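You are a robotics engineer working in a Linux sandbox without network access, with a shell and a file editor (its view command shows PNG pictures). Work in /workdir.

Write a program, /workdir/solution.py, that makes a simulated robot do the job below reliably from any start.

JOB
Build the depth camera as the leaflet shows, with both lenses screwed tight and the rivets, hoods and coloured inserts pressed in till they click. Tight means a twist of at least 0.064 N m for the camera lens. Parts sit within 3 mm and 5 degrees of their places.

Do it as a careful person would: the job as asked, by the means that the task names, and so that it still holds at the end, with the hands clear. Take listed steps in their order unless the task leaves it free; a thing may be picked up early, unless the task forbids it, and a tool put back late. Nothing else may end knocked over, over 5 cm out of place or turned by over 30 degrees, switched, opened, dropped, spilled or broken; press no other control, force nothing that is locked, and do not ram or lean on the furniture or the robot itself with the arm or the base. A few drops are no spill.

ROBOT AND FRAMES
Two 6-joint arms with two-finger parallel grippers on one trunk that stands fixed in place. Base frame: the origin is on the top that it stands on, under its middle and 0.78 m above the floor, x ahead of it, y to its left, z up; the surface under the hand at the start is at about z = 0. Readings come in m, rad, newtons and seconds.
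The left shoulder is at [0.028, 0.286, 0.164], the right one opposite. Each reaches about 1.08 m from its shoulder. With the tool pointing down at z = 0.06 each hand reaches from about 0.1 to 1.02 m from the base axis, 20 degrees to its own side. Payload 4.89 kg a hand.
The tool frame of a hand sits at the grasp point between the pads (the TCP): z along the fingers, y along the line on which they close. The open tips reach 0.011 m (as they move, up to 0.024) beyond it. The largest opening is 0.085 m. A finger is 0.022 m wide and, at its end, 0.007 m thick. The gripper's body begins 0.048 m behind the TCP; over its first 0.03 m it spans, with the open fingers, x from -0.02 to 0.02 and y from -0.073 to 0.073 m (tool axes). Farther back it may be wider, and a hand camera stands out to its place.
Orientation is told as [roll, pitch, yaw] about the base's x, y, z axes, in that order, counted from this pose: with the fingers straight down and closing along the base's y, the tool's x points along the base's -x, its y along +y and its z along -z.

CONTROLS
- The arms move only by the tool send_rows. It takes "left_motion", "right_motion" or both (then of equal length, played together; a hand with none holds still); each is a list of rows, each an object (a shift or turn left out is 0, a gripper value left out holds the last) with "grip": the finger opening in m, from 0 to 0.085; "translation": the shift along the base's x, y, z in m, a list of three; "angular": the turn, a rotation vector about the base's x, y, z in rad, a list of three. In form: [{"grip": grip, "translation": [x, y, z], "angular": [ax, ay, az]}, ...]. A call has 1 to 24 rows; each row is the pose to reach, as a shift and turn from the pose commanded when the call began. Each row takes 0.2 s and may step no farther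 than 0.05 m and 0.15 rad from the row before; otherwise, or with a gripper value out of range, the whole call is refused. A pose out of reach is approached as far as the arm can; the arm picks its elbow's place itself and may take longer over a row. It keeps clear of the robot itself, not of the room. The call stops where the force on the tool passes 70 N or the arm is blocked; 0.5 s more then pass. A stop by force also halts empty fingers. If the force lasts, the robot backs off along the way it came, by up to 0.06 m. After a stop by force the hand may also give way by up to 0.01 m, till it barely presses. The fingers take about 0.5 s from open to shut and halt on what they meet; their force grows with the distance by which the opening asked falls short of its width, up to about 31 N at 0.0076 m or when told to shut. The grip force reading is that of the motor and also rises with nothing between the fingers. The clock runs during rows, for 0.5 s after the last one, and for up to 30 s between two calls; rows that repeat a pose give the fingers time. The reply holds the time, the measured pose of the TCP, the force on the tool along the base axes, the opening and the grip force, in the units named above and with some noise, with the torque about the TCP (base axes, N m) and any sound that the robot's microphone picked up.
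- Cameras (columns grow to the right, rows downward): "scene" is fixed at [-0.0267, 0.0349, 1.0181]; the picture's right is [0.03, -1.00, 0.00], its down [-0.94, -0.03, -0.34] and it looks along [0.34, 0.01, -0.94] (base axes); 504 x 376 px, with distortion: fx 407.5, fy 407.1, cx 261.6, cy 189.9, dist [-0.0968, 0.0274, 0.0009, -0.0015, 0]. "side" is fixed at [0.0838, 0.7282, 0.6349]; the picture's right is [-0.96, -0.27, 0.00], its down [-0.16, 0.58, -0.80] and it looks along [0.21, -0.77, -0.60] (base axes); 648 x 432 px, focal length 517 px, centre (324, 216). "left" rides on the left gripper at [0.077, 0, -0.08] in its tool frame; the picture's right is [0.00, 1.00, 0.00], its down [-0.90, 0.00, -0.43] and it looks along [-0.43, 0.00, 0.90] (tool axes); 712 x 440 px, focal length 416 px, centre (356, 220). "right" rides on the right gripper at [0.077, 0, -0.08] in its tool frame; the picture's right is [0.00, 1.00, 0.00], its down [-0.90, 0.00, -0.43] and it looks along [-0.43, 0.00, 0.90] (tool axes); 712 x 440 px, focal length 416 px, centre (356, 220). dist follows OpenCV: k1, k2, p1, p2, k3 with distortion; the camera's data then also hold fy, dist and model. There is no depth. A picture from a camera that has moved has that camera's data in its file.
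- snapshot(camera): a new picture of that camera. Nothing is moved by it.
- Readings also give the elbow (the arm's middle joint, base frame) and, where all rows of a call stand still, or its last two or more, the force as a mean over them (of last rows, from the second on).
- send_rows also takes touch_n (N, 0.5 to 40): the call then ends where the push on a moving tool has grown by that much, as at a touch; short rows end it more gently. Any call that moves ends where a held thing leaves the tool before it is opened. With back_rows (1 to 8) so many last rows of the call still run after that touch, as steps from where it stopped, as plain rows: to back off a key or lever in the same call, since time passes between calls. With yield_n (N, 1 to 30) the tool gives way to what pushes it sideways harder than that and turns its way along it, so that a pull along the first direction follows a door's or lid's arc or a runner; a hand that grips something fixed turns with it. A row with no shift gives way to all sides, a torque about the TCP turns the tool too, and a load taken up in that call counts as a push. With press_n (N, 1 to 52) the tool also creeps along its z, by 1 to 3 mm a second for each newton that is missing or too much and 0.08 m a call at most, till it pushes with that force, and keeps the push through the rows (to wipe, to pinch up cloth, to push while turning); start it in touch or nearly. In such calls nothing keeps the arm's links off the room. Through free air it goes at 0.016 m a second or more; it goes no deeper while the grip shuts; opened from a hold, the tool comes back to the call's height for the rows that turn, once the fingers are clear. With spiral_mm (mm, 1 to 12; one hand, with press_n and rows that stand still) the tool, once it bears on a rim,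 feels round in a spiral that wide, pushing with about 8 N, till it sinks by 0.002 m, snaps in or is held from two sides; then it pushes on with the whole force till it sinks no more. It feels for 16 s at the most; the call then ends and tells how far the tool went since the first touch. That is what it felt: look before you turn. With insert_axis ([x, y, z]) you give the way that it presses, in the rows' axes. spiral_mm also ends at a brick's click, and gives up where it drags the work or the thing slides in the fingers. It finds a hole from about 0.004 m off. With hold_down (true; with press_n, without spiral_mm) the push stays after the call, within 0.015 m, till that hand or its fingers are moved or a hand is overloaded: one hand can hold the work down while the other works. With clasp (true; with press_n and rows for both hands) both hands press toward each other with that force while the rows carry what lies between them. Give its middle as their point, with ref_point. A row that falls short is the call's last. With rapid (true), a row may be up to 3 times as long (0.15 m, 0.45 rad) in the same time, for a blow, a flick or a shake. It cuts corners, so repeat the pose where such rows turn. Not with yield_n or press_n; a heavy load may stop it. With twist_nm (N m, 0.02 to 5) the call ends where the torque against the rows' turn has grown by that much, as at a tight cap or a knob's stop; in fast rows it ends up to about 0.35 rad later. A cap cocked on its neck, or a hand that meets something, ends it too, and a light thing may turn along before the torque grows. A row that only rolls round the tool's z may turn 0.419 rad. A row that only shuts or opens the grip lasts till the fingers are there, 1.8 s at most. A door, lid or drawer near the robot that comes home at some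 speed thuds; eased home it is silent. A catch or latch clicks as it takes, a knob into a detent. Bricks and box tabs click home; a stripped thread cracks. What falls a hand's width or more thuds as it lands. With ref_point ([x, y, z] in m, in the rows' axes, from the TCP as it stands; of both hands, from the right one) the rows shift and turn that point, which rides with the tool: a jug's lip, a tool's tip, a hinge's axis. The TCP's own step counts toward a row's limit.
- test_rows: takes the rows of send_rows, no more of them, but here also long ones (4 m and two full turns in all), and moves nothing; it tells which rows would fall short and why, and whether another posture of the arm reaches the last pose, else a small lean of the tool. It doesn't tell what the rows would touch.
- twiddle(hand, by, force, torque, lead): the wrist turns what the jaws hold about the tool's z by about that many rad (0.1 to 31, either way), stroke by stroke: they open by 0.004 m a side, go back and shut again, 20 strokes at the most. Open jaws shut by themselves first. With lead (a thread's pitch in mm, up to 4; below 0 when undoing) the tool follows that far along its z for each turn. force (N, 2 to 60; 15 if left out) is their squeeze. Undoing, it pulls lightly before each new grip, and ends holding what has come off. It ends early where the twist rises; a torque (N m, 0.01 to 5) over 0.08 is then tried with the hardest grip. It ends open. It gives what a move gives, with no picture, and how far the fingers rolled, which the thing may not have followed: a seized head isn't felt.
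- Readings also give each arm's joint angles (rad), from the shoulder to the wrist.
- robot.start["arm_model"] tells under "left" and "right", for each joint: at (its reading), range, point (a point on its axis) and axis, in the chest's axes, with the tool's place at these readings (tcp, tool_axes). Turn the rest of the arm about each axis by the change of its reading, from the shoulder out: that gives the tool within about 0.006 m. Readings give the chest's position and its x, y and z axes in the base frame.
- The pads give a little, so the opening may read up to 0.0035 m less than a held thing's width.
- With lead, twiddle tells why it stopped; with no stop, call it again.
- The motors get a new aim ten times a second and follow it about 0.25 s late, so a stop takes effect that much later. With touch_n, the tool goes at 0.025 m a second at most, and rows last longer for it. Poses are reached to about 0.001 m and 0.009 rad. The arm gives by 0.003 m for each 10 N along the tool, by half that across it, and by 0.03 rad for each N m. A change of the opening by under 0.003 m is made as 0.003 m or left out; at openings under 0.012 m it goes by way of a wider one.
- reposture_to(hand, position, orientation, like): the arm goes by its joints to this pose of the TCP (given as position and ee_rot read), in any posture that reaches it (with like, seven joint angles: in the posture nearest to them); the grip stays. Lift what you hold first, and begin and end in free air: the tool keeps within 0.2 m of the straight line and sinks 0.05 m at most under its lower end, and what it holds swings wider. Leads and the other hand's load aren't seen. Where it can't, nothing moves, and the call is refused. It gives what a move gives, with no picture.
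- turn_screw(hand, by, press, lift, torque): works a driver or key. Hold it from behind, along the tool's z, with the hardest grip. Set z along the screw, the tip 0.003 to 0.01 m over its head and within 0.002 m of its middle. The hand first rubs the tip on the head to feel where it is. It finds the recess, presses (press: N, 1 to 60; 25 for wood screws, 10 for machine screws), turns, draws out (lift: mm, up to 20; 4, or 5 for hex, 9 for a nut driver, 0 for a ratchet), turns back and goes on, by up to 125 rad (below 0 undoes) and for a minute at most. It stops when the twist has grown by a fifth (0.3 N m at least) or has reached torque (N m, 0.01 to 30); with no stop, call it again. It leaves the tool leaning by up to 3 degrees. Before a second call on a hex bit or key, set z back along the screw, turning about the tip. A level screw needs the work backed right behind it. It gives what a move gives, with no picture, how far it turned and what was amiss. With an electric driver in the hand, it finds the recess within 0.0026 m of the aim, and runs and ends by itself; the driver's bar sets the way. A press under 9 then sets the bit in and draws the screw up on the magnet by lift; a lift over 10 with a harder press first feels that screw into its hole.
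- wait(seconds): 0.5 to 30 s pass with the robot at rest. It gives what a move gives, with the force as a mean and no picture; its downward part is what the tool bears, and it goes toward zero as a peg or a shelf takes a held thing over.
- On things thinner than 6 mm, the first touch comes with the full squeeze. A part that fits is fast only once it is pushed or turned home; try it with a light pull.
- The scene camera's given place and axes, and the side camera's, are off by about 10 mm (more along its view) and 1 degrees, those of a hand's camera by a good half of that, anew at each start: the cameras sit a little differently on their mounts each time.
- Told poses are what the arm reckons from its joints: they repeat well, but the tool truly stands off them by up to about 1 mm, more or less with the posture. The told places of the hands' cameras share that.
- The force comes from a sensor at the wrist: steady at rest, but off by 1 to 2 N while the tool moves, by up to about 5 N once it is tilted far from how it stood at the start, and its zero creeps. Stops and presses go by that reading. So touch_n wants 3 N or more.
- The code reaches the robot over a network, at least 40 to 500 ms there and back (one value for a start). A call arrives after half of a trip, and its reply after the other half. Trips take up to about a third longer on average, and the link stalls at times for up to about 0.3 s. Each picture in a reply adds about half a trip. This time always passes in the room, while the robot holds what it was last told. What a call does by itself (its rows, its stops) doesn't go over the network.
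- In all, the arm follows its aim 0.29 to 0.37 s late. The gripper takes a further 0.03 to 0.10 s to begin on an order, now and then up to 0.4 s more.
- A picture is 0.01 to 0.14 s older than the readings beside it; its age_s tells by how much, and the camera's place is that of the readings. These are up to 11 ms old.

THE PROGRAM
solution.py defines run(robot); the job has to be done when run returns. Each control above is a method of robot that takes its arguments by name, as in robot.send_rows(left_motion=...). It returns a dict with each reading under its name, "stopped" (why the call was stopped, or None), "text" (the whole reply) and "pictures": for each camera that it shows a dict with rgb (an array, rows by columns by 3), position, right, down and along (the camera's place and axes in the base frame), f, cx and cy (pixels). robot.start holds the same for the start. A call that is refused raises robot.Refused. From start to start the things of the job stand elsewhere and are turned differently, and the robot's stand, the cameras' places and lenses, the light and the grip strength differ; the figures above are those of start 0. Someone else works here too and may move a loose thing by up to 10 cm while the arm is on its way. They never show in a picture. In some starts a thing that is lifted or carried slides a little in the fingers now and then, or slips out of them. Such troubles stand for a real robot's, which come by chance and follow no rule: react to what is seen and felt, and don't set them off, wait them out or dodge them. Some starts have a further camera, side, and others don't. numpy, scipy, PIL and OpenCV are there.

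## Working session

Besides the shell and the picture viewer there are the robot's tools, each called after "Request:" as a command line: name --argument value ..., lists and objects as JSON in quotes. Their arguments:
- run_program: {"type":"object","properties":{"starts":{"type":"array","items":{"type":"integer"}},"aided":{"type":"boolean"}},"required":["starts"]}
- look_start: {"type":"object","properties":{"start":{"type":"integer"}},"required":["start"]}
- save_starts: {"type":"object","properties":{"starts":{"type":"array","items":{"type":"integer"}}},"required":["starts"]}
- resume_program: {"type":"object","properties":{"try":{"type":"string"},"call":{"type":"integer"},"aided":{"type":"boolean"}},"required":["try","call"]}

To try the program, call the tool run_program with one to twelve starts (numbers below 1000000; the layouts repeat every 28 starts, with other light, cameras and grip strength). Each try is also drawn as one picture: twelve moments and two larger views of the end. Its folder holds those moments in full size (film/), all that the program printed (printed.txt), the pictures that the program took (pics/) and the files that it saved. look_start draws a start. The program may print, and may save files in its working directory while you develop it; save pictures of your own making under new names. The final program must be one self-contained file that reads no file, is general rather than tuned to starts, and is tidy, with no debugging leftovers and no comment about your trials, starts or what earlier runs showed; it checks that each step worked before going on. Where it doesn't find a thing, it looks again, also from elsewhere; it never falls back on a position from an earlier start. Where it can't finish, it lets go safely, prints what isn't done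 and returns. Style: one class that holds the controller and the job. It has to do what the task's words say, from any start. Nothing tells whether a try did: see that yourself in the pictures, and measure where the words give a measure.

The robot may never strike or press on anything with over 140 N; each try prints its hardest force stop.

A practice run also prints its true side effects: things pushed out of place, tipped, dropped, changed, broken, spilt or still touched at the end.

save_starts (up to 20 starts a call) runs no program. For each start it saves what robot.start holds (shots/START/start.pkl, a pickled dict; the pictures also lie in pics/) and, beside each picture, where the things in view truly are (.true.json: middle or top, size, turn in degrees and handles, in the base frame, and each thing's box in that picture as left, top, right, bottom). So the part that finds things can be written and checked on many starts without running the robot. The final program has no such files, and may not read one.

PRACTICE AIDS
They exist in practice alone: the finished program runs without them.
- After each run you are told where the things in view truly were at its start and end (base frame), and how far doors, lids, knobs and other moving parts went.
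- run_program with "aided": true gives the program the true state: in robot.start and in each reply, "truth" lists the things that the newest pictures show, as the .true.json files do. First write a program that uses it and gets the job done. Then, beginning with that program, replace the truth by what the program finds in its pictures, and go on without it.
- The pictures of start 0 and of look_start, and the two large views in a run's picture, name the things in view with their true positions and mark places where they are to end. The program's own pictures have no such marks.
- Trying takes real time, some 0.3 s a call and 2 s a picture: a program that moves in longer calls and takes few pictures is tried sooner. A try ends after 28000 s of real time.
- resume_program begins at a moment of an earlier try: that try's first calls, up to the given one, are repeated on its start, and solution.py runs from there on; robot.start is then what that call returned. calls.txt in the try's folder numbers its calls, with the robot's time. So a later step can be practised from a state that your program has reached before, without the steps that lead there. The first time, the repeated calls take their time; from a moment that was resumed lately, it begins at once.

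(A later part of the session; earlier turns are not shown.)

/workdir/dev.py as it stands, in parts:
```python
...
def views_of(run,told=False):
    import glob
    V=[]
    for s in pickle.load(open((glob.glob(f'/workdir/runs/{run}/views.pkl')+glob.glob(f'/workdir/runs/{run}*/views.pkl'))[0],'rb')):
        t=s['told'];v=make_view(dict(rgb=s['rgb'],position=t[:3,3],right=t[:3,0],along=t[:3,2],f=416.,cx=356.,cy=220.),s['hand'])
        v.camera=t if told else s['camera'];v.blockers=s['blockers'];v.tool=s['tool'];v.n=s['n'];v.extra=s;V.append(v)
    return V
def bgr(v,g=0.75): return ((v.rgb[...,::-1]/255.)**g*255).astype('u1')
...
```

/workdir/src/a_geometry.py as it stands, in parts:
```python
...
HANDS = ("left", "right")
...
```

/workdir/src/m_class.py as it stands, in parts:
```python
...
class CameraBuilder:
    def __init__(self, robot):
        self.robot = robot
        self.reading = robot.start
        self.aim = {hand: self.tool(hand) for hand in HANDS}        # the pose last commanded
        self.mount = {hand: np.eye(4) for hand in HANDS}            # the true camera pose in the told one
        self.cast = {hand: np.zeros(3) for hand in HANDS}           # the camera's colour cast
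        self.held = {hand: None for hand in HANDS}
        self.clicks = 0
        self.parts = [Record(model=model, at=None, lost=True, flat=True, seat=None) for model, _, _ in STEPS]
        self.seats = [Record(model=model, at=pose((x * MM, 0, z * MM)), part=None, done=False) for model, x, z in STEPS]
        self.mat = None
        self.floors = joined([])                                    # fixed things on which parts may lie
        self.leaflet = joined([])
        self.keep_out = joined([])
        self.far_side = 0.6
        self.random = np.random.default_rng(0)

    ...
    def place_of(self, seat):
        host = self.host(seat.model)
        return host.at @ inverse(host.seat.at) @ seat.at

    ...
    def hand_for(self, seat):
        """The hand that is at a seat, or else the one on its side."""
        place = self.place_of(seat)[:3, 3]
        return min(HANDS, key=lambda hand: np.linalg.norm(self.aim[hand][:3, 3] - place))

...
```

```bash
cd /workdir && cat src/e_find.py src/z_run.py xbase.py xr.py mk.sh build.py dev.py
```

```text
# ---------------------------------------------------------------- finding things

def grid_on(at, half_length, half_width, step):
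    """A two-dimensional array of points on the xy plane of a pose."""
    x, y = np.meshgrid(np.arange(-half_length, half_length + 1e-6, step), np.arange(-half_width, half_width + 1e-6, step))
    return apply(at, np.dstack([x, y, 0 * x]))


def ground_under(supports, points):
    """The height of the table, or of the highest level block, under each point."""
    local = np.abs(in_solid_axes(supports, points.reshape(-1, 3))[..., :2])
    over = (local < supports[:, 3:5] - 1.5 * MM).all(2)
    return (over * (supports[:, 2] + supports[:, 5])).max(1).reshape(points.shape[:-1])


def drops(model, at, supports, shifts=np.zeros((1, 3))):
    """The shifts, each with the rise or fall that then puts the part on the ground."""
    points = apply(at, model.points[::max(1, len(model.points) // 120)]) + shifts[:, None]
    return shifts + (ground_under(supports, points) - points[..., 2]).max(1)[:, None] * UP


def peaks_of(image, spacing, least, most):
    """Rows and columns of the highest local maxima of an image."""
    rows, columns = np.nonzero((image >= cv2.dilate(image, np.ones((spacing, spacing)))) & (image > least))
    return sorted(zip(rows, columns), key=lambda place: -image[place])[:most]


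def oblongs(views, model, area, height, most):
    """Likely poses of an oblong thing: where a patch of its size has more of its colour than the surroundings."""
    step = min(model.size[1] / 14, 0.01)
    grid = grid_on(shifted(area.at, (height + model.pieces[0][5] * 2) * UP), *area.half, step)
    image, count = coverage(views, model.colour, grid)
    image = np.float32(image * np.minimum(count, 1))
    reach = np.arange(-int(0.8 * model.size[0] / step), int(0.8 * model.size[0] / step) + 1) * step
    offsets = np.dstack(np.meshgrid(reach, reach))
    yaws, scores = np.arange(0, np.pi, np.pi / 60), []
    for yaw in yaws:
        beyond = (np.abs(offsets @ pose(turn=yaw * UP)[:2, :2]) - model.size[:2] / 2).max(2)
        within, around = beyond < 0, (beyond > 0) & (beyond < 3 * step)
        scores.append(cv2.filter2D(image, -1, np.float32(within / within.sum() - around / around.sum()),
                                   borderType=cv2.BORDER_CONSTANT))
    best = np.argmax(scores, 0)
    return [pose((*grid[place][:2], height), yaws[best[place]] * UP) @ pose(turn=turn_between(pose(), area.at))
            for place in peaks_of(np.max(scores, 0), 7, 0.08, most)]


def best_of(fits):
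    return max(filter(None, fits), key=lambda found: found.merit, default=None)


def find_mat(views):
    """The mat, with its y axis pointing away from the robot."""
    for at in oblongs(views, MAT, Record(at=pose((0.35, 0, 0)), half=(0.45, 0.7)), 0.0, 1):
        return fit(MAT, at if at[0, 1] > 0 else at @ pose(turn=np.pi * UP), views, (14, 10, 6), slack=LEVEL).at
    return None


def search(model, at, views, shifts, yaws=(0,), slack=LEVEL):
    """The best fit of a model that starts from one of these shifts and turns about the vertical."""
    guesses = []
    for yaw in yaws:
        guess = turned(at, at[:3, 3], yaw * UP)
        scores = edge_scores(model, guess, views, shifts)
        guesses += [(scores[k], shifted(guess, shifts[k])) for k in np.argsort(-scores)[:5]]
    guesses.sort(key=lambda guess: -guess[0])
    return best_of(fit(model, at, views, (3, 2, 1), slack=slack) for _, at in guesses[:5])


def find_leaflet(views, mat):
    """The leaflet leans back beyond the mat's far edge."""
    at = mat @ pose((0, MAT.size[1] / 2 + 0.03, 0.005), (-LEAFLET_LEAN, 0, 0))
    shifts = grid_on(mat, 0.36, 0.06, 0.003).reshape(-1, 3) - mat[:3, 3]
    return search(LEAFLET, at, views, shifts, slack=(0.01, 0.01, 0.001, 0.002, 0.002, 0.03))


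def green_patch(view, near):
    """Middle, heading and length of the green patch that the circuit board makes near this pose."""
    area = np.zeros(view.rgb.shape[:2], np.uint8)
    corners = apply(near, [[x, y, 0] for x, y in ((-0.12, -0.045), (0.12, -0.045), (0.12, 0.045), (-0.12, 0.045))])
    cv2.fillConvexPoly(area, project(view, corners).astype(np.int32), 1)
    mask = cv2.morphologyEx(np.uint8(layer(view, "green")) * area, cv2.MORPH_OPEN, np.ones((3, 3)))
    contours = cv2.findContours(cv2.morphologyEx(mask, cv2.MORPH_CLOSE, np.ones((9, 9))),
                                cv2.RETR_EXTERNAL, cv2.CHAIN_APPROX_NONE)[0]
    if not contours:
        return near[:3, 3], 0.0, 0.0
    rim = on_level(view, max(contours, key=cv2.contourArea)[:, 0], near[2, 3] + 0.002)
    middle, size, degrees = cv2.minAreaRect(rim[:, :2].astype(np.float32))
    return np.array([*middle, rim[0, 2]]), np.radians(degrees + 90 * (size[0] < size[1])), max(size)


def mount_from_board(views, near):
    """Corrects the camera of these views of the circuit board and finds the board."""
    for _ in range(2):
        rows, gaps, turns = [0.05 * np.eye(5)], [0.05 * np.array([0, 0, 0, *near[:2, 3]])], 0
        for view in views:
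            middle, yaw, length = green_patch(view, near)
            if abs(length / BOARD.size[0] - 1) < 0.13:
                ray = middle - view.camera[:3, 3]
                slide = (np.eye(3) - np.outer(ray / ray[2], UP))[:2]
                rows += [np.hstack([-slide @ view.camera[:3, :3], np.eye(2)]), [[*view.camera[2, :3], 0, 0]]]
                gaps += [middle[:2], [-ray[2] * (BOARD.size[0] / length - 1)]]
                turns += np.exp(2j * yaw)
        solution = np.linalg.lstsq(np.vstack(rows), np.concatenate(gaps), rcond=None)[0]
        for view in views:
            view.camera = view.camera @ pose(solution[:3])
    guesses = [pose((*solution[3:], near[2, 3]), (np.angle(turns) / 2 + half) * UP) for half in (0, np.pi)]
    found = best_of(fit(BOARD, at, views, (5, 3, 2), slack=LEVEL) for at in guesses)
    return fit(BOARD, found.at, views, (3, 3, 2, 1.5, 1, 1), slack=(0.02, 0.02, 0.001, 0.001, 0.001, 0.3), remount=True)


def nearest_views(views, point, most):
    """The views that show a point best, from different sides."""
    ring = point + 0.018 * np.array([[heading(angle) for angle in np.arange(6) * np.pi / 3]])
    sights = np.array([view.camera[:3, 3] - point for view in views])
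    worth = np.array([in_sight(view, ring).mean() ** 3 for view in views]) / np.linalg.norm(sights, axis=1)
    chosen = []
    while len(chosen) < most and worth.max() > 0.2:
        chosen.append(int(np.argmax(worth)))
        worth *= np.minimum(1, np.linalg.norm(unit(sights) - unit(sights[chosen[-1]]), axis=1) / 0.4)
    return [views[k] for k in chosen]


def resting_fit(model, at, views, others, supports, blurs=(3, 2, 1)):
    """Fits a loose part: flat on the ground, unless it clearly leans."""
    free = fit(model, at, views, blurs, others)
    at = levelled(model, free.at)
    flat = fit(model, shifted(at, drops(model, at, supports)[0]), views, blurs, others, LEVEL)
    on_step = np.ptp(ground_under(supports, apply(flat.at, model.points))) > 0
    afloat = abs(drops(model, free.at, supports)[0, 2])
    free.flat, flat.flat = False, True
    return free if free.share > flat.share + (0.02 if on_step else 0.12) + 20 * afloat else flat


def colour_share(found, views):
    """How much of a fitted part has the right colour."""
    model = found.model
    piece = model.pieces[0]
    points = apply(found.at, piece[:3] + 0.7 * (model.points[model.owners == 0] - piece[:3]))
    share, count = coverage(views, model.colour, points[None])
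    return np.average(share, weights=count + 1e-9)


def find_small(model, point, views, others, supports, toppled=True):
    """The pose in which a small part near this point agrees best with the views.

    Without toppled, a square part is taken to stand on its foot.
    """
    views = nearest_views(views, point, 6)
    shifts = grid_on(pose(), 8 * model.spacing, 8 * model.spacing, model.spacing).reshape(-1, 3)
    ring = np.array([heading(angle) for angle in np.arange(16) * np.pi / 8])
    downhill = -(ground_under(supports, point + 0.022 * ring) @ ring)
    rests = rests_of(model)[:None if toppled or model.symmetry == 0 else 1]
    if np.linalg.norm(downhill) > MM:
        rests.append([pose(turn=lean * np.cross(UP, unit(downhill))) @ turn for turn in rests[0] for lean in (0.25, 0.45)])
    fits = []
    for turns in rests if views else ():
        guesses = []
        for turn in turns:
            at = shifted(turn @ pose(-model.middle), point)
            at = shifted(at, drops(model, at, supports)[0])
            placed = drops(model, at, supports, shifts)
            scores = edge_scores(model, at, views[:4], placed)
            guesses.append((scores.max(), shifted(at, placed[np.argmax(scores)])))
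        guesses.sort(key=lambda guess: -guess[0])
        for _, at in guesses[:1 if model.colour == "grey" else 4]:
            found = resting_fit(model, at, views, others, supports)
            likelihood = 1 if model.symmetry == 0 or found.at[2, 2] > 0.8 else 0.6
            found.merit = min(found.merit, found.merit * likelihood * min(1, colour_share(found, views) / 0.7))
            fits.append(found)
    return best_of(fits)


def either_way(model, at, views, others, supports):
    """The fit of a long part near a pose, whichever way round it lies."""
    return best_of(resting_fit(model, at @ pose(turn=half * UP), views, others, supports, (8, 5, 3, 2, 1)) for half in (0, np.pi))


def find_long(model, views, area, others, supports):
    height = ground_under(supports, area.at[None, :3, 3])[0]
    return best_of(either_way(model, at, nearest_views(views, at[:3, 3], 7), others, supports)
                   for at in oblongs(views, model, area, height, 3))


def blobs(views, colour, area):
    """Places where the views agree on a small patch of this colour, the clearest first."""
    grid = grid_on(shifted(area.at, 0.013 * UP), *area.half, 0.002)
    image, count = coverage(views, colour, grid)
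    image = np.float32(image * np.minimum(count, 2) / 2)
    blur, most = (4, 14) if colour == "grey" else (1.5, 3)
    image = cv2.GaussianBlur(image, (0, 0), blur) - 0.7 * cv2.GaussianBlur(image, (0, 0), 13)
    return [grid[place] for place in peaks_of(image, 11, 0.2, most)]


def find_parts(models, views, area, known, supports, toppled):
    """Fits of as many of these parts as the views show in an area, apart from the known solids."""
    parts = []
    for colour in dict.fromkeys(model.colour for model in sorted(models, key=lambda model: (model.colour == "grey", -model.radius))):
        for model in (one for one in LONG_PARTS if one.colour == colour and one in models):
            found = find_long(model, views, area, known, supports)
            if found and found.share > 0.5:
                parts.append(found)
                known = joined([known, solids(model.pieces, found.at)])
        wanted = [model for model in models if model.colour == colour and model in SMALL_PARTS]
        fits = []
        for point in blobs([behind(view, known) for view in views], colour, area) if wanted else ():
            if sum(found.merit > 6.5 and found.model in wanted for found in fits) < len(wanted) and all(
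                    np.linalg.norm(apply(found.at, found.model.middle) - point) > 0.02 for found in fits if found.merit > 4):
                fits += filter(None, [best_of(find_small(model, point, views, known, supports, toppled)
                                              for model in SMALL_PARTS if model.colour == colour)])
        for found in sorted(fits, key=lambda found: -found.merit):
            if found.model in wanted and found.merit > 2 and distances(known, apply(found.at, [found.model.middle])).min() > 0.003:
                wanted.remove(found.model)
                parts.append(found)
                known = joined([known, solids(found.model.pieces, found.at)])
    return parts


def run(robot):
    CameraBuilder(robot).build()
import pickle,time,os,traceback
np.set_printoptions(precision=1,suppress=True,linewidth=200)
MODELS={m.name:m for m,_,_ in STEPS}
def show(at): return '%s z%s yaw%.1f'%(at[:3,3]*1e3,np.round(at[:3,2],3).tolist(),np.degrees(np.arctan2(at[1,0],at[0,0])))
class Counter:
    def __init__(s,r,n=0): s.r=r;s.n=n;s.start=r.start;s.Refused=r.Refused;s.truth=[]
    def __getattr__(s,k):
        def f(*a,**kw):
            out=getattr(s.r,k)(*a,**kw);s.n+=1
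            if k=='snapshot': s.truth=out.get('truth',[])
            return out
        return f
class Pk(pickle.Pickler):
    def persistent_id(s,o): return o.name if isinstance(o,Record) and hasattr(o,'pieces') and hasattr(o,'name') else ('R' if o is Record else None)
class Un(pickle.Unpickler):
    def persistent_load(s,k): return Record if k=='R' else MODELS[k]
LOG=[]
def log(*a):
    with open('log.txt','a') as f: print(*a,file=f)
_fit=fit
def fit(*a,**k):
    f=_fit(*a,**k);LOG.append(f);del LOG[:-8];return f
class Dev(CameraBuilder):
    shots=[];tag=''
    def L(s,*a): log('%d %.0f'%(s.robot.n,s.reading['t']),*a)
    def look(s,hand):
        v=super().look(hand);s.shots.append(dict(hand=hand,rgb=v.rgb,told=v.told,camera=v.camera,blockers=v.blockers,tool=s.tool(hand),n=s.robot.n,tag=s.tag,cast=v.cast,truth=s.robot.truth));return v
    def save(s): pickle.dump(s.shots,open('views.pkl','wb'))
    def checkpoint(s,tag):
        d={k:v for k,v in vars(s).items() if k not in('robot','reading','shots')}
        with open('state_%s.pkl'%tag,'wb') as f: Pk(f).dump((s.robot.n,d))
        s.L('== checkpoint',tag)
    def restore(s,path):
        s.robot.n,d=Un(open('/workdir/runs/'+path,'rb')).load();vars(s).update(d)
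    def err(s,model,at):
        c=apply(at,model.middle);T=[t for t in s.robot.truth if t['name']==model.name]
        if not T: return ''
        t=min(T,key=lambda t:np.linalg.norm(c-t['centre']));return 'err%s tilt %.0f/%d'%((c-t['centre'])*1e3,np.degrees(np.arccos(np.clip(at[2,2],-1,1))),t['tilt'])
    def command(s,hand,rows,**o):
        st=super().command(hand,rows,**o);h=s.reading.get('heard')
        if st or h or ('press_n' in o and len(rows)>2): s.L('     cmd',hand[0],o,s.tool(hand)[:3,3]*1e3,'F',s.force(hand),'Mz',s.reading[hand+'_moment'][2],(st or '')[:110],h or '')
        return st
    def prepare(s):
        s.tag='prep';super().prepare();s.L('prepared, lost',[p.model.name for p in s.parts if p.lost])
    def fill(s,seat):
        k=s.seats.index(seat)
        if seat.done: return
        if not os.path.exists('state_%d.pkl'%k): s.checkpoint(k)
        try: super().fill(seat)
        except Setback as e: s.L('!! SETBACK',k,e);raise
    def inspect(s,hand,part,tool):
        s.tag='inspect';a=part.at
        try: super().inspect(hand,part,tool)
        finally: s.L('  inspect',hand[0],part.model.name,'flat' if part.flat else 'TILTED','share %.2f'%LOG[-1].share,'moved',(apply(part.at,part.model.middle)-apply(a,part.model.middle))*1e3,s.err(part.model,part.at))
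    def take(s,g):
        s.tag='take';s.L('  take',g.purpose,g.hand[0],'cost %.1f lean %.2f open %.0f/%.0f'%(g.cost,np.arccos(-g.tool[2,2]),g.width*1e3,g.opening*1e3));super().take(g)
    def note_hold(s,hand):
        p=s.held[hand];a=p.in_hand;super().note_hold(hand);m=p.model.middle
        s.L('   hold w%.1f share %.2f'%(s.opening(hand)*1e3,p.seen.share),'fix',(apply(p.in_hand,m)-apply(a,m))*1e3,'seen',(apply(p.seen.at,m)-apply(a,m))*1e3,turn_between(a,p.seen.at)*57.3,s.err(p.model,s.tool(hand)@p.in_hand))
    def check_hold(s,hand):
        p=s.held[hand];a=p.seen.at;m=p.model.middle;s.tag='hold';r=None
        try: r=super().check_hold(hand);return r
        finally:
            b=inverse(s.tool(hand))@LOG[-1].at if abs(LOG[-1].at[:3,3]).max()>0.12 else LOG[-1].at
            s.L('   check','SLID' if r else r,'share %.2f'%LOG[-1].share,(apply(b,m)-apply(a,m))*1e3,turn_between(a,b)*57.3,s.err(p.model,s.tool(hand)@p.in_hand))
    def sight_assembly(s,host,views):
        a=host.at
        try: super().sight_assembly(host,views)
        finally: s.L('   host',host.model.name[-5:],len(views),'shares',[round(float(f.share),2) for f in LOG[-3 if host.model is BACK else -2:]],'moved',(host.at[:3,3]-a[:3,3])*1e3,s.err(host.model,host.at))
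    def put_in(s,hand,seat):
        s.tag='put';p=s.held[hand];rel=s.release
        def r(h,play): s.L('   release at',(inverse(s.place_of(seat))@s.tool(h)@p.in_hand)[:3,3]*1e3,'F',s.force(h));rel(h,play)
        s.release=r
        try: super().put_in(hand,seat)
        finally: del s.release
    def confirm(s,seat):
        s.tag='confirm';p=seat.part
        try: super().confirm(seat)
        finally:
            if seat.model is not BACK:
                f=max(LOG[-3:],key=lambda f:f.merit);s.L('   confirm share %.2f'%f.share,(inverse(s.place_of(seat))@f.at)[:3,3]*1e3,s.err(seat.model,s.place_of(seat)))
    def hand_over(s,g): s.tag='over';s.L('  hand over');super().hand_over(g)
    def set_down(s,h):
        p=s.held[h];super().set_down(h);s.L('  set down',p.model.name,show(p.at))
    def look_for(s,p):
        s.tag='search';s.L('  look for',p.model.name);super().look_for(p);s.L('  found',show(p.at),s.err(p.model,p.at),'lost',[q.model.name for q in s.parts if q.lost])
    def screw_home(s,seat):
        super().screw_home(seat);s.L('  screwed')
def run(robot):
    b=Dev(Counter(robot))
    try:
        if RESUME:
            b.restore(RESUME);b.withdraw=lambda h:None;b.prepare=lambda:None
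        b.build()
    except Exception: print(traceback.format_exc()[-900:])
    finally: b.save();print('calls',b.robot.n,'t',b.reading['t'],'cpu %.0f'%time.process_time())
RESUME=''
#!/bin/bash
# mk.sh [state file under runs/]
echo "RESUME='$1'" > xr.py; python build.py xbase.py xr.py
import glob,sys
src=''.join(open(f).read() for f in sorted(glob.glob('/workdir/src/[a-y]_*.py')))
if len(sys.argv)>1: src+='\n\n'+''.join(open('/workdir/'+f).read()+'\n' for f in sys.argv[1:])
else: src+=open('/workdir/src/z_run.py').read()
open('/workdir/solution.py','w').write(src);compile(src,'s','exec');print(len(src.splitlines()),'lines')
import sys,pickle,time,glob
for f in sorted(glob.glob('/workdir/src/[a-y]_*.py')): exec(compile(open(f).read(),f,'exec'))
from mont import mont
np.set_printoptions(precision=3,suppress=True,linewidth=200)
def loadviews(run,cal):
    S=pickle.load(open(f'runs/{run}/shots.pkl','rb')); y=np.load(cal);V=[]
    for s in S:
        v=make_view(s,s['hand']);x=y[:6] if s['hand']=='left' else y[6:12]
        v.camera=v.told@pose(x[3:],x[:3]);v.tag=s['tag'];v.read=s['read'];v.truth=s['truth'];V.append(v)
    return V
def overlay(v,model,at,n=400,half=None,others=None,more=()):
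    e=outline(model,at,v,others);c=project(v,apply(at,model.middle))
    half=half or model.radius*1.15*416/np.linalg.norm(apply(at,model.middle)-v.camera[:3,3])
    k=n/(2*half);u,w=np.meshgrid(np.arange(n),np.arange(n))
    im=cv2.remap(np.ascontiguousarray(v.rgb[...,::-1]),((u-n/2)/k+c[0]).astype('f4'),((w-n/2)/k+c[1]).astype('f4'),cv2.INTER_CUBIC)
    im=((im/255.)**0.65*255).astype('u1')
    for ee in [e]+[outline(m,a,v,others) for m,a in more]:
      for p in ee.pixels: cv2.circle(im,tuple((((p-c)*k+n/2)*8).astype(int)),8,(255,0,255),-1,cv2.LINE_AA,3)
    return im
def dims(make,x,at,views,slack=(0.02,)*3+(0.3,)*3,its=6):
    x=np.array(x,float);x0=x.copy();e0=at
    for it in range(its):
        m=make(*x);r=fit(m,at,views,(3,1.5,1) if it==0 else (1.5,1),slack=slack);at=r.at
        J=[];G=[];W=[];blur=1.8 if it<2 else 0.9
        for v in views:
            e=outline(m,at,v)
            if not len(e.points): continue
            o,c=edge_peaks(v,e.pixels,e.normals,5);g,t=match_edges(o,c,np.zeros(len(o)),blur)
            S=edge_slopes(v,apply(at,e.points),e.normals,apply(at,m.middle));cols=[]
            P=np.array(m.pieces)[e.owners]
            for k in range(len(x)):
                y=x.copy();y[k]+=0.01;Q=np.array(make(*y).pieces)[e.owners]
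                d=(Q[:,:3]+(e.points-P[:,:3])/(P[:,3:6]+1e-12)*Q[:,3:6]-e.points)/0.01
                cols.append((S[:,:3]*(d@at[:3,:3].T)).sum(1))
            J.append(np.c_[S,np.array(cols).T]);G.append(g);W.append(t*e.lengths)
        J=np.vstack(J);G=np.concatenate(G);W=np.concatenate(W)
        A=(J.T*W)@J+np.diag(np.r_[1/np.square(slack),np.ones(len(x))*0.5]);s=np.linalg.solve(A,(J.T*W)@G)
        x+=s[6:];pv=apply(at,m.middle);at=pose(pv+s[:3],s[3:6])@shifted(at,-pv)
    print(dict(zip(make.__code__.co_varnames,[float(a) for a in x.round(2)])),'share %.2f'%r.share,'at',at[:3,3]*1e3,'z',at[:3,2])
    return make(*x),at
exec(open('/workdir/xbase.py').read())
np.set_printoptions(precision=2,suppress=True,linewidth=200)
def views_of(run,told=False):
    import glob
    V=[]
    for s in pickle.load(open((glob.glob(f'/workdir/runs/{run}/views.pkl')+glob.glob(f'/workdir/runs/{run}*/views.pkl'))[0],'rb')):
        t=s['told'];v=make_view(dict(rgb=s['rgb'],position=t[:3,3],right=t[:3,0],along=t[:3,2],f=416.,cx=356.,cy=220.),s['hand'])
        v.camera=t if told else s['camera'];v.blockers=s['blockers'];v.tool=s['tool'];v.n=s['n'];v.extra=s;V.append(v)
    return V
def bgr(v,g=0.75): return ((v.rgb[...,::-1]/255.)**g*255).astype('u1')
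class Fake:
    class Refused(Exception): pass
    def __init__(s,start=0):
        s.start=dict(pickle.load(open(f'/workdir/shots/{start}/start.pkl','rb')));s.n=0
def offline(state=None,start=0):
    b=Dev(Fake(start))
    if state: b.restore(state)
    return b
def put_arm(b,h,q,op=0.085):
    T=arm_links(h,q)[0][0];b.aim[h]=T
    b.reading[h+'_position']=T[:3,3];b.reading[h+'_ee_rot']=Rotation.from_matrix((T@POINTING_DOWN.T)[:3,:3]).as_euler('xyz');b.reading[h+'_joint angles']=np.insert(q,2,0);b.reading[h+'_gripper_width']=op
```

```bash
cd /workdir && python - <<'E'
import re
s=open('src/m_class.py').read()
s=s.replace('''        place = self.place_of(seat)[:3, 3]
        return min(HANDS, key=lambda hand: np.linalg.norm(self.aim[hand][:3, 3] - place))''','''        return min(HANDS, key=lambda hand: np.linalg.norm(self.aim[hand][:3, 3] - seat.part.at[:3, 3]))''')
s=s.replace("flat=True, seat=None) for","flat=True, seat=None, ready=False) for")
open('src/m_class.py','w').write(s)
E
./mk.sh; ls runs | tail -3
```

```text
1874 lines
026_start23
026_start5
026_start9
```

Request:
run_program --starts '[1,2]' --aided true

```text
start 1: the program ran to its end; ended at 375 s after 193 calls; force stops 0; side effects: camera sensor is still touched; picture: runs/027_start1/film.png
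truly, at the start (base frame, m): camera back middle [0.154, 0.029, 0.026], turned -112.0 degrees; circuit board middle [0.382, 0.002, 0.018], turned -90.0 degrees; image sensor middle [0.392, 0.129, 0.015], turned 160.0 degrees; image sensor middle [0.297, 0.008, 0.015], turned -114.0 degrees; dot projector middle [0.163, -0.1, 0.015], turned 82.0 degrees; heat sink middle [0.3, -0.085, 0.015], turned 61.0 degrees; camera cover middle [0.384, -0.21, 0.023], turned 91.0 degrees; push rivet middle [0.187, -0.259, 0.019], turned -17.0 degrees; camera lens middle [0.171, -0.323, 0.021], turned -63.0 degrees; lens hood middle [0.291, 0.194, 0.023], turned 88.0 degrees; push rivet middle [0.121, -0.173, 0.008], turned 31.0 degrees; camera lens middle [0.398, -0.353, 0.021], turned 75.0 degrees; lens hood middle [0.423, -0.449, 0.02], turned -96.0 degrees; projector window middle [0.179, 0.207, 0.014], turned 142.0 degrees; camera leaflet middle [0.525, 0.075, 0.133], turned -90.0 degrees; letter r middle [0.591, -0.404, 0.072], turned -101.0 degrees
truly, at the end (base frame, m): camera back middle [0.204, 0.047, 0.027], turned -91.0 degrees; circuit board middle [0.204, 0.046, 0.031], turned -91.0 degrees; image sensor middle [0.183, 0.273, 0.605], turned -180.0 degrees; image sensor middle [0.205, 0.098, 0.039], turned -1.0 degrees; dot projector middle [0.163, -0.1, 0.015], turned 82.0 degrees; heat sink middle [0.3, -0.085, 0.015], turned 61.0 degrees; camera cover middle [0.384, -0.21, 0.023], turned 91.0 degrees; push rivet middle [0.187, -0.259, 0.019], turned -17.0 degrees; camera lens middle [0.171, -0.323, 0.021], turned -63.0 degrees; lens hood middle [0.291, 0.194, 0.023], turned 88.0 degrees; push rivet middle [0.121, -0.173, 0.008], turned 31.0 degrees; camera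 lens middle [0.398, -0.353, 0.021], turned 75.0 degrees; lens hood middle [0.423, -0.449, 0.02], turned -97.0 degrees; projector window middle [0.179, 0.207, 0.014], turned 142.0 degrees; status lens middle [0.345, -0.414, 0.012], turned 24.0 degrees
Setback: the image sensor does not go in
Setback: the image sensor does not go in
Setback: no free place for the image sensor
Setback: no free place for the image sensor
Setback: no free place for the image sensor
Setback: no free place for the image sensor
Setback: no free place for the image sensor
Setback: no free place for the image sensor
Setback: no free place for the image sensor
Setback: no free place for the image sensor
Setback: no free place for the image sensor
Setback: no free place for the image sensor
Setback: no free place for the image sensor
Not done: image sensor, dot projector, heat sink, camera cover, push rivet, push rivet, projector window, status lens, camera lens, camera lens, lens hood, lens hood
calls 193 t 374.9 cpu 80

start 2: the program ran to its end; ended at 155 s after 66 calls; force stops 0; side effects: camera back is still touched; picture: runs/027_start2/film.png
truly, at the start (base frame, m): camera back middle [0.245, -0.026, 0.026], turned 0.0 degrees; circuit board middle [0.432, 0.002, 0.018], turned -90.0 degrees; image sensor middle [0.219, -0.092, 0.015], turned 28.0 degrees; image sensor middle [0.421, 0.193, 0.015], turned 162.0 degrees; dot projector middle [0.375, 0.209, 0.015], turned 129.0 degrees; heat sink middle [0.263, 0.041, 0.015], turned -97.0 degrees; camera cover middle [0.455, -0.269, 0.023], turned 68.0 degrees; push rivet middle [0.316, -0.364, 0.019], turned -79.0 degrees; camera lens middle [0.374, -0.107, 0.021], turned -124.0 degrees; lens hood middle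 [0.229, 0.223, 0.021], turned -178.0 degrees; push rivet middle [0.253, -0.089, 0.019], turned -154.0 degrees; camera lens middle [0.377, -0.406, 0.021], turned 61.0 degrees; lens hood middle [0.342, -0.279, 0.023], turned -21.0 degrees; projector window middle [0.22, 0.042, 0.014], turned 156.0 degrees; status lens middle [0.511, -0.42, 0.008], turned 106.0 degrees; capital letter s middle [0.692, -0.418, 0.072], turned -105.0 degrees
truly, at the end (base frame, m): camera back middle [0.182, -0.273, 0.624], turned 0.0 degrees; circuit board middle [0.432, 0.002, 0.018], turned -90.0 degrees; image sensor middle [0.219, -0.092, 0.015], turned 28.0 degrees; image sensor middle [0.421, 0.193, 0.015], turned 162.0 degrees; dot projector middle [0.375, 0.209, 0.015], turned 129.0 degrees; heat sink middle [0.263, 0.041, 0.015], turned -97.0 degrees; camera cover middle [0.455, -0.269, 0.023], turned 68.0 degrees; push rivet middle [0.316, -0.364, 0.019], turned -79.0 degrees; camera lens middle [0.374, -0.107, 0.021], turned -124.0 degrees; lens hood middle [0.229, 0.223, 0.021], turned -178.0 degrees; push rivet middle [0.253, -0.089, 0.019], turned -154.0 degrees; camera lens middle [0.377, -0.406, 0.021], turned 61.0 degrees; lens hood middle [0.342, -0.279, 0.023], turned -21.0 degrees; projector window middle [0.22, 0.042, 0.014], turned 156.0 degrees; status lens middle [0.511, -0.42, 0.008], turned 106.0 degrees
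Setback: no free place for the camera back
Setback: no free place for the camera back
Setback: no free place for the camera back
Setback: no free place for the camera back
Setback: no free place for the camera back
Setback: no free place for the camera back
Setback: no free place for the camera back
Setback: no free place for the camera back
Setback: no free place for the camera back
Setback: no free place for the camera back
Setback: no free place for the camera back
Setback: no free place for the camera back
Setback: no free place for the camera back
Not done: camera back, circuit board, image sensor, image sensor, dot projector, heat sink, camera cover, push rivet, push rivet, projector window, status lens, camera lens, camera lens, lens hood, lens hood
calls 66 t 155.3 cpu 68
```

```bash
cd /workdir && cat runs/027_start1/log.txt; head -20 runs/027_start2/log.txt
```

```text
48 93 prepared, lost []
48 93 == checkpoint 0
54 136   inspect l camera back TILTED share 0.69 moved [-0.   0.5 -1.5] err[-0.9  1.1 -1.5] tilt 4/3
54 136   take seat l cost 2.0 lean 0.07 open 55/69
60 147    hold w56.1 share 0.76 fix [-0.   0.3 -0.3] seen [-0.   0.3 -0.3] [ 1.5  0.2 -0. ] err[-0.9  0.7 -0.9] tilt 5/3
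62 153      cmd l {'touch_n': 4} [202.3  58.4  30.5] F [-0.1 -0.4 -4.6] Mz 0.02 stopped in row 16 (left hand): the force on the tool changed by as much as was asked; the commanded pose now l 
64 156   set down camera back [201.5  46.8   6. ] z[-0.0, -0.0, 1.0] yaw-90.1
71 164    host  back 3 shares [0.69, 0.67, 0.59] moved [ 1.  -1.5 -1. ] err[ 0.4  0.3 -0.8] tilt 0/0
71 164 == checkpoint 1
78 172   inspect l circuit board flat share 0.78 moved [ 0.5  0.6 -0.4] err[-0.2  0.2 -0.4] tilt 0/0
78 172   take seat l cost 0.5 lean 0.00 open 44/58
84 183    hold w44.0 share 0.67 fix [0.4 0.2 0.8] seen [0.3 0.2 0.8] [ 0.6 -0.5 -0.1] err[-0.4 -0.2 -0.9] tilt 1/0
88 188    host  back 2 shares [0.65, 0.7, 0.69] moved [-0.1 -0.2  1.8] err[0.3 0.1 1. ] tilt 0/0
90 190    check False share 0.66 [-0.1  0.   0.1] [ 0. -0. -0.] err[-0.   0.3 -0.9] tilt 0/1
98 203      cmd l {'touch_n': 4} [202.6  46.   67.6] F [-0.2 -1.1  1.9] Mz 0.04 stopped in row 7 (left hand): the force on the tool changed by as much as was asked; the commanded pose now li 
99 208      cmd l {'press_n': 9, 'spiral_mm': 4, 'insert_axis': [0, 0, -1]} [202.8  45.6  51.5] F [-0.6 -0.8  0.2] Mz -0.01 stopped in row 3 (left hand): it sank and bears again, or is held from two sides; the commanded pose is now th 
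99 208    release at [0.1 0.3 3.3] F [-0.6 -0.8  0.2]
108 218    host  back 3 shares [0.67, 0.71, 0.63] moved [ 0.2  0.3 -1.6] err[-0.5  0.4 -0.6] tilt 0/0
108 218    confirm share 0.76 [-0.1  0.5  0.4] err[-0.5  0.4 -0.9] tilt 0/0
108 218 == checkpoint 2
115 229   inspect l image sensor flat share 0.73 moved [ 0.8  0.7 -0.9] err[ 0.1  0.5 -0.5] tilt 0/0
115 229   take seat l cost 0.1 lean 0.00 open 24/38
120 238    hold w24.0 share 0.70 fix [-0.1  0.1 -0. ] seen [-1.9  0.2  2.8] [ 0.   0.9 -0. ] err[ 0.1  0.2 -0.4] tilt 0/0
127 249    host board 3 shares [0.77, 0.8] moved [ 0.   0.  -0.2] err[ 0.1  0.5 -0.7] tilt 0/0
129 251    check False share 0.63 [ 0.3  0.  -0.1] [-0.   0.1  0. ] err[-0.4  0.8 -0.3] tilt 0/0
134 259      cmd l {'touch_n': 4} [203.3  97.7  64.5] F [ 0.2 -0.6  0.1] Mz 0.01 stopped in row 6 (left hand): the force on the tool changed by as much as was asked; the commanded pose now li 
135 265      cmd l {'press_n': 9, 'spiral_mm': 4, 'insert_axis': [0, 0, -1]} [202.8  99.8  61. ] F [ 0.4 -0.5  0.4] Mz 0.01 stopped in row 3 (left hand): it sank and bears again, or is held from two sides; the commanded pose is now th 
135 265    release at [-2.1 -0.7  0.3] F [ 0.4 -0.5  0.4]
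144 275    host board 3 shares [0.79, 0.8] moved [-0.4  2.3 -0.1] err[-0.3  0.9 -0.8] tilt 0/0
144 275    confirm share 0.73 [ 0.6 -0.5  0.1] err[ 0.5  0.9 -0.5] tilt 0/0
144 275 == checkpoint 3
151 285   inspect l image sensor flat share 0.67 moved [-0.   0.2  0.1] err[-0.1  0.4 -0.3] tilt 0/0
151 285   take seat l cost -0.5 lean 0.00 open 24/38
156 295    hold w24.0 share 0.70 fix [-0.1  0.2 -0. ] seen [-1.6  0.3  2.4] [-0.  1. -0.] err[-0.2 -0.   0.1] tilt 0/0
163 305    host board 3 shares [0.76, 0.79] moved [ 0.4 -0.1  0.3] err[ 0.1  0.8 -0.5] tilt 0/0
165 307    check SLID share 0.56 [ 3.2 -0.2 -5.2] [ 0.  -4.4 -0. ] err[-0.3 -3.2  5.2] tilt 4/0
175 322      cmd l {'touch_n': 4} [202.6  -0.4  67.6] F [ 0.1 -0.6  0.1] Mz -0.02 stopped in row 3 (left hand): the force on the tool changed by as much as was asked; the commanded pose now li 
176 328      cmd l {'press_n': 9, 'spiral_mm': 4, 'insert_axis': [0, 0, -1]} [202.7  -2.9  62.6] F [0.2 0.  0.6] Mz 0.0 stopped in row 3 (left hand): it sank and bears again, or is held from two sides; the commanded pose is now th 
177 330 !! SETBACK 3 the image sensor does not go in
183 335    host board 3 shares [0.71, 0.74] moved [ 0.3 -0.8  0.1] err[ 0.4 -0.1 -0.5] tilt 0/0
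185 337    check SLID share 0.53 [ 3.2 -0.1 -5.1] [-0. -2.  0.] err[-0.3 -5.6 11.1] tilt 2/4
190 345      cmd l {'touch_n': 4} [201.8   3.8  67.9] F [ 0.2 -1.3  1.2] Mz 0.02 stopped in row 3 (left hand): the force on the tool changed by as much as was asked; the commanded pose now li 
191 362      cmd l {'press_n': 9, 'spiral_mm': 4, 'insert_axis': [0, 0, -1]} [201.8   3.9  67.6] F [2.5 2.7 8.8] Mz -0.06  
192 364 !! SETBACK 3 the image sensor does not go in
50 93 prepared, lost []
50 93 == checkpoint 0
59 138   inspect r camera back TILTED share 0.68 moved [ 1.4  0.6 -1.4] err[0.5 0.9 1.6] tilt 1/1
59 138   take seat r cost 1.1 lean 0.03 open 55/69
65 149    hold w55.9 share 0.67 fix [ 1.2 -0.1 -1.8] seen [ 1.3 -0.1 -1.9] [-0.4 -0.7  0.2] err[-0.2  0.3  3.5] tilt 2/1
65 149 !! SETBACK 0 no free place for the camera back
65 149 !! SETBACK 0 no free place for the camera back
65 149 !! SETBACK 0 no free place for the camera back
65 149 !! SETBACK 0 no free place for the camera back
65 149 !! SETBACK 0 no free place for the camera back
65 149 !! SETBACK 0 no free place for the camera back
65 149 !! SETBACK 0 no free place for the camera back
65 149 !! SETBACK 0 no free place for the camera back
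65 149 !! SETBACK 0 no free place for the camera back
65 149 !! SETBACK 0 no free place for the camera back
```

View /workdir/runs/027_start1/film.png

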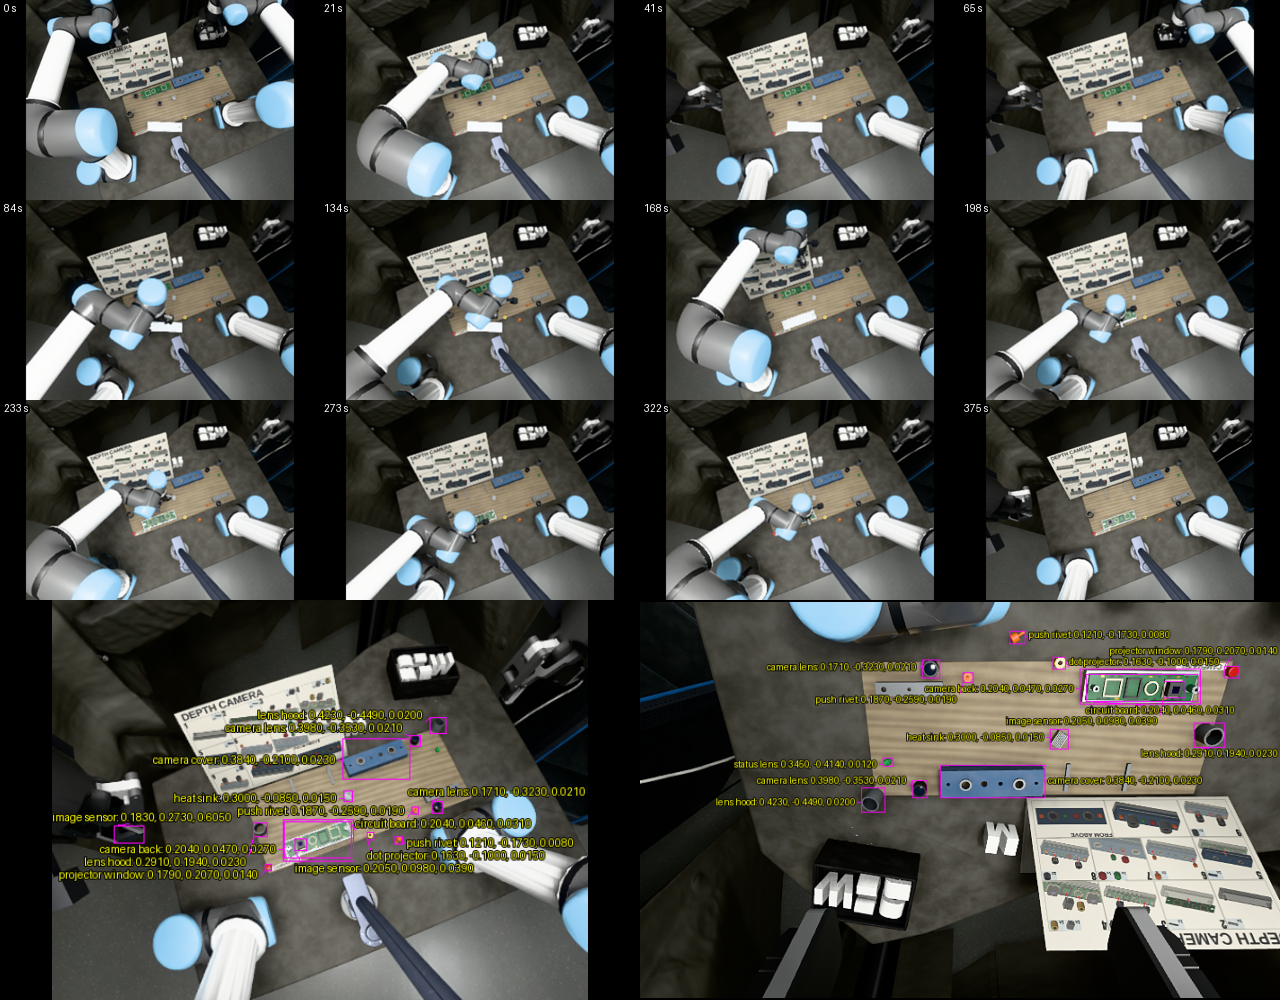

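```bash
cd /workdir && cat mont.py; cat > t1.py <<'E'
exec(open('dev.py').read())
V=views_of('027_start1')
print([(v.n,v.extra['tag']) for v in V if v.n>48])
ims=[bgr(v) for v in V if v.n in (120,129,156,165,185,84)]
cv2.imwrite('view/a.png',np.vstack([np.hstack(ims[:2]),np.hstack(ims[2:4]),np.hstack(ims[4:6])]))
E
python t1.py
```

```text
import sys,cv2,numpy as np
def mont(ims,cols,out,scale=1,labels=None):
    ims=[cv2.resize(i,None,fx=scale,fy=scale,interpolation=cv2.INTER_CUBIC if scale>1 else cv2.INTER_AREA) if scale!=1 else i.copy() for i in ims]
    h=max(i.shape[0] for i in ims);w=max(i.shape[1] for i in ims)
    rows=(len(ims)+cols-1)//cols
    M=np.zeros((rows*h,cols*w,3),np.uint8)
    for k,i in enumerate(ims):
        if labels: cv2.putText(i,str(labels[k]),(4,14),0,0.5,(0,255,255),1)
        M[k//cols*h:k//cols*h+i.shape[0],k%cols*w:k%cols*w+i.shape[1]]=i
    cv2.imwrite(out,M)
[(52, 'inspect'), (54, 'inspect'), (60, 'take'), (67, 'confirm'), (69, 'confirm'), (71, 'confirm'), (74, 'inspect'), (76, 'inspect'), (78, 'inspect'), (84, 'take'), (86, 'put'), (88, 'put'), (90, 'hold'), (104, 'confirm'), (106, 'confirm'), (108, 'confirm'), (111, 'inspect'), (113, 'inspect'), (115, 'inspect'), (120, 'take'), (123, 'put'), (125, 'put'), (127, 'put'), (129, 'hold'), (140, 'confirm'), (142, 'confirm'), (144, 'confirm'), (147, 'inspect'), (149, 'inspect'), (151, 'inspect'), (156, 'take'), (159, 'put'), (161, 'put'), (163, 'put'), (165, 'hold'), (179, 'put'), (181, 'put'), (183, 'put'), (185, 'hold')]
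```

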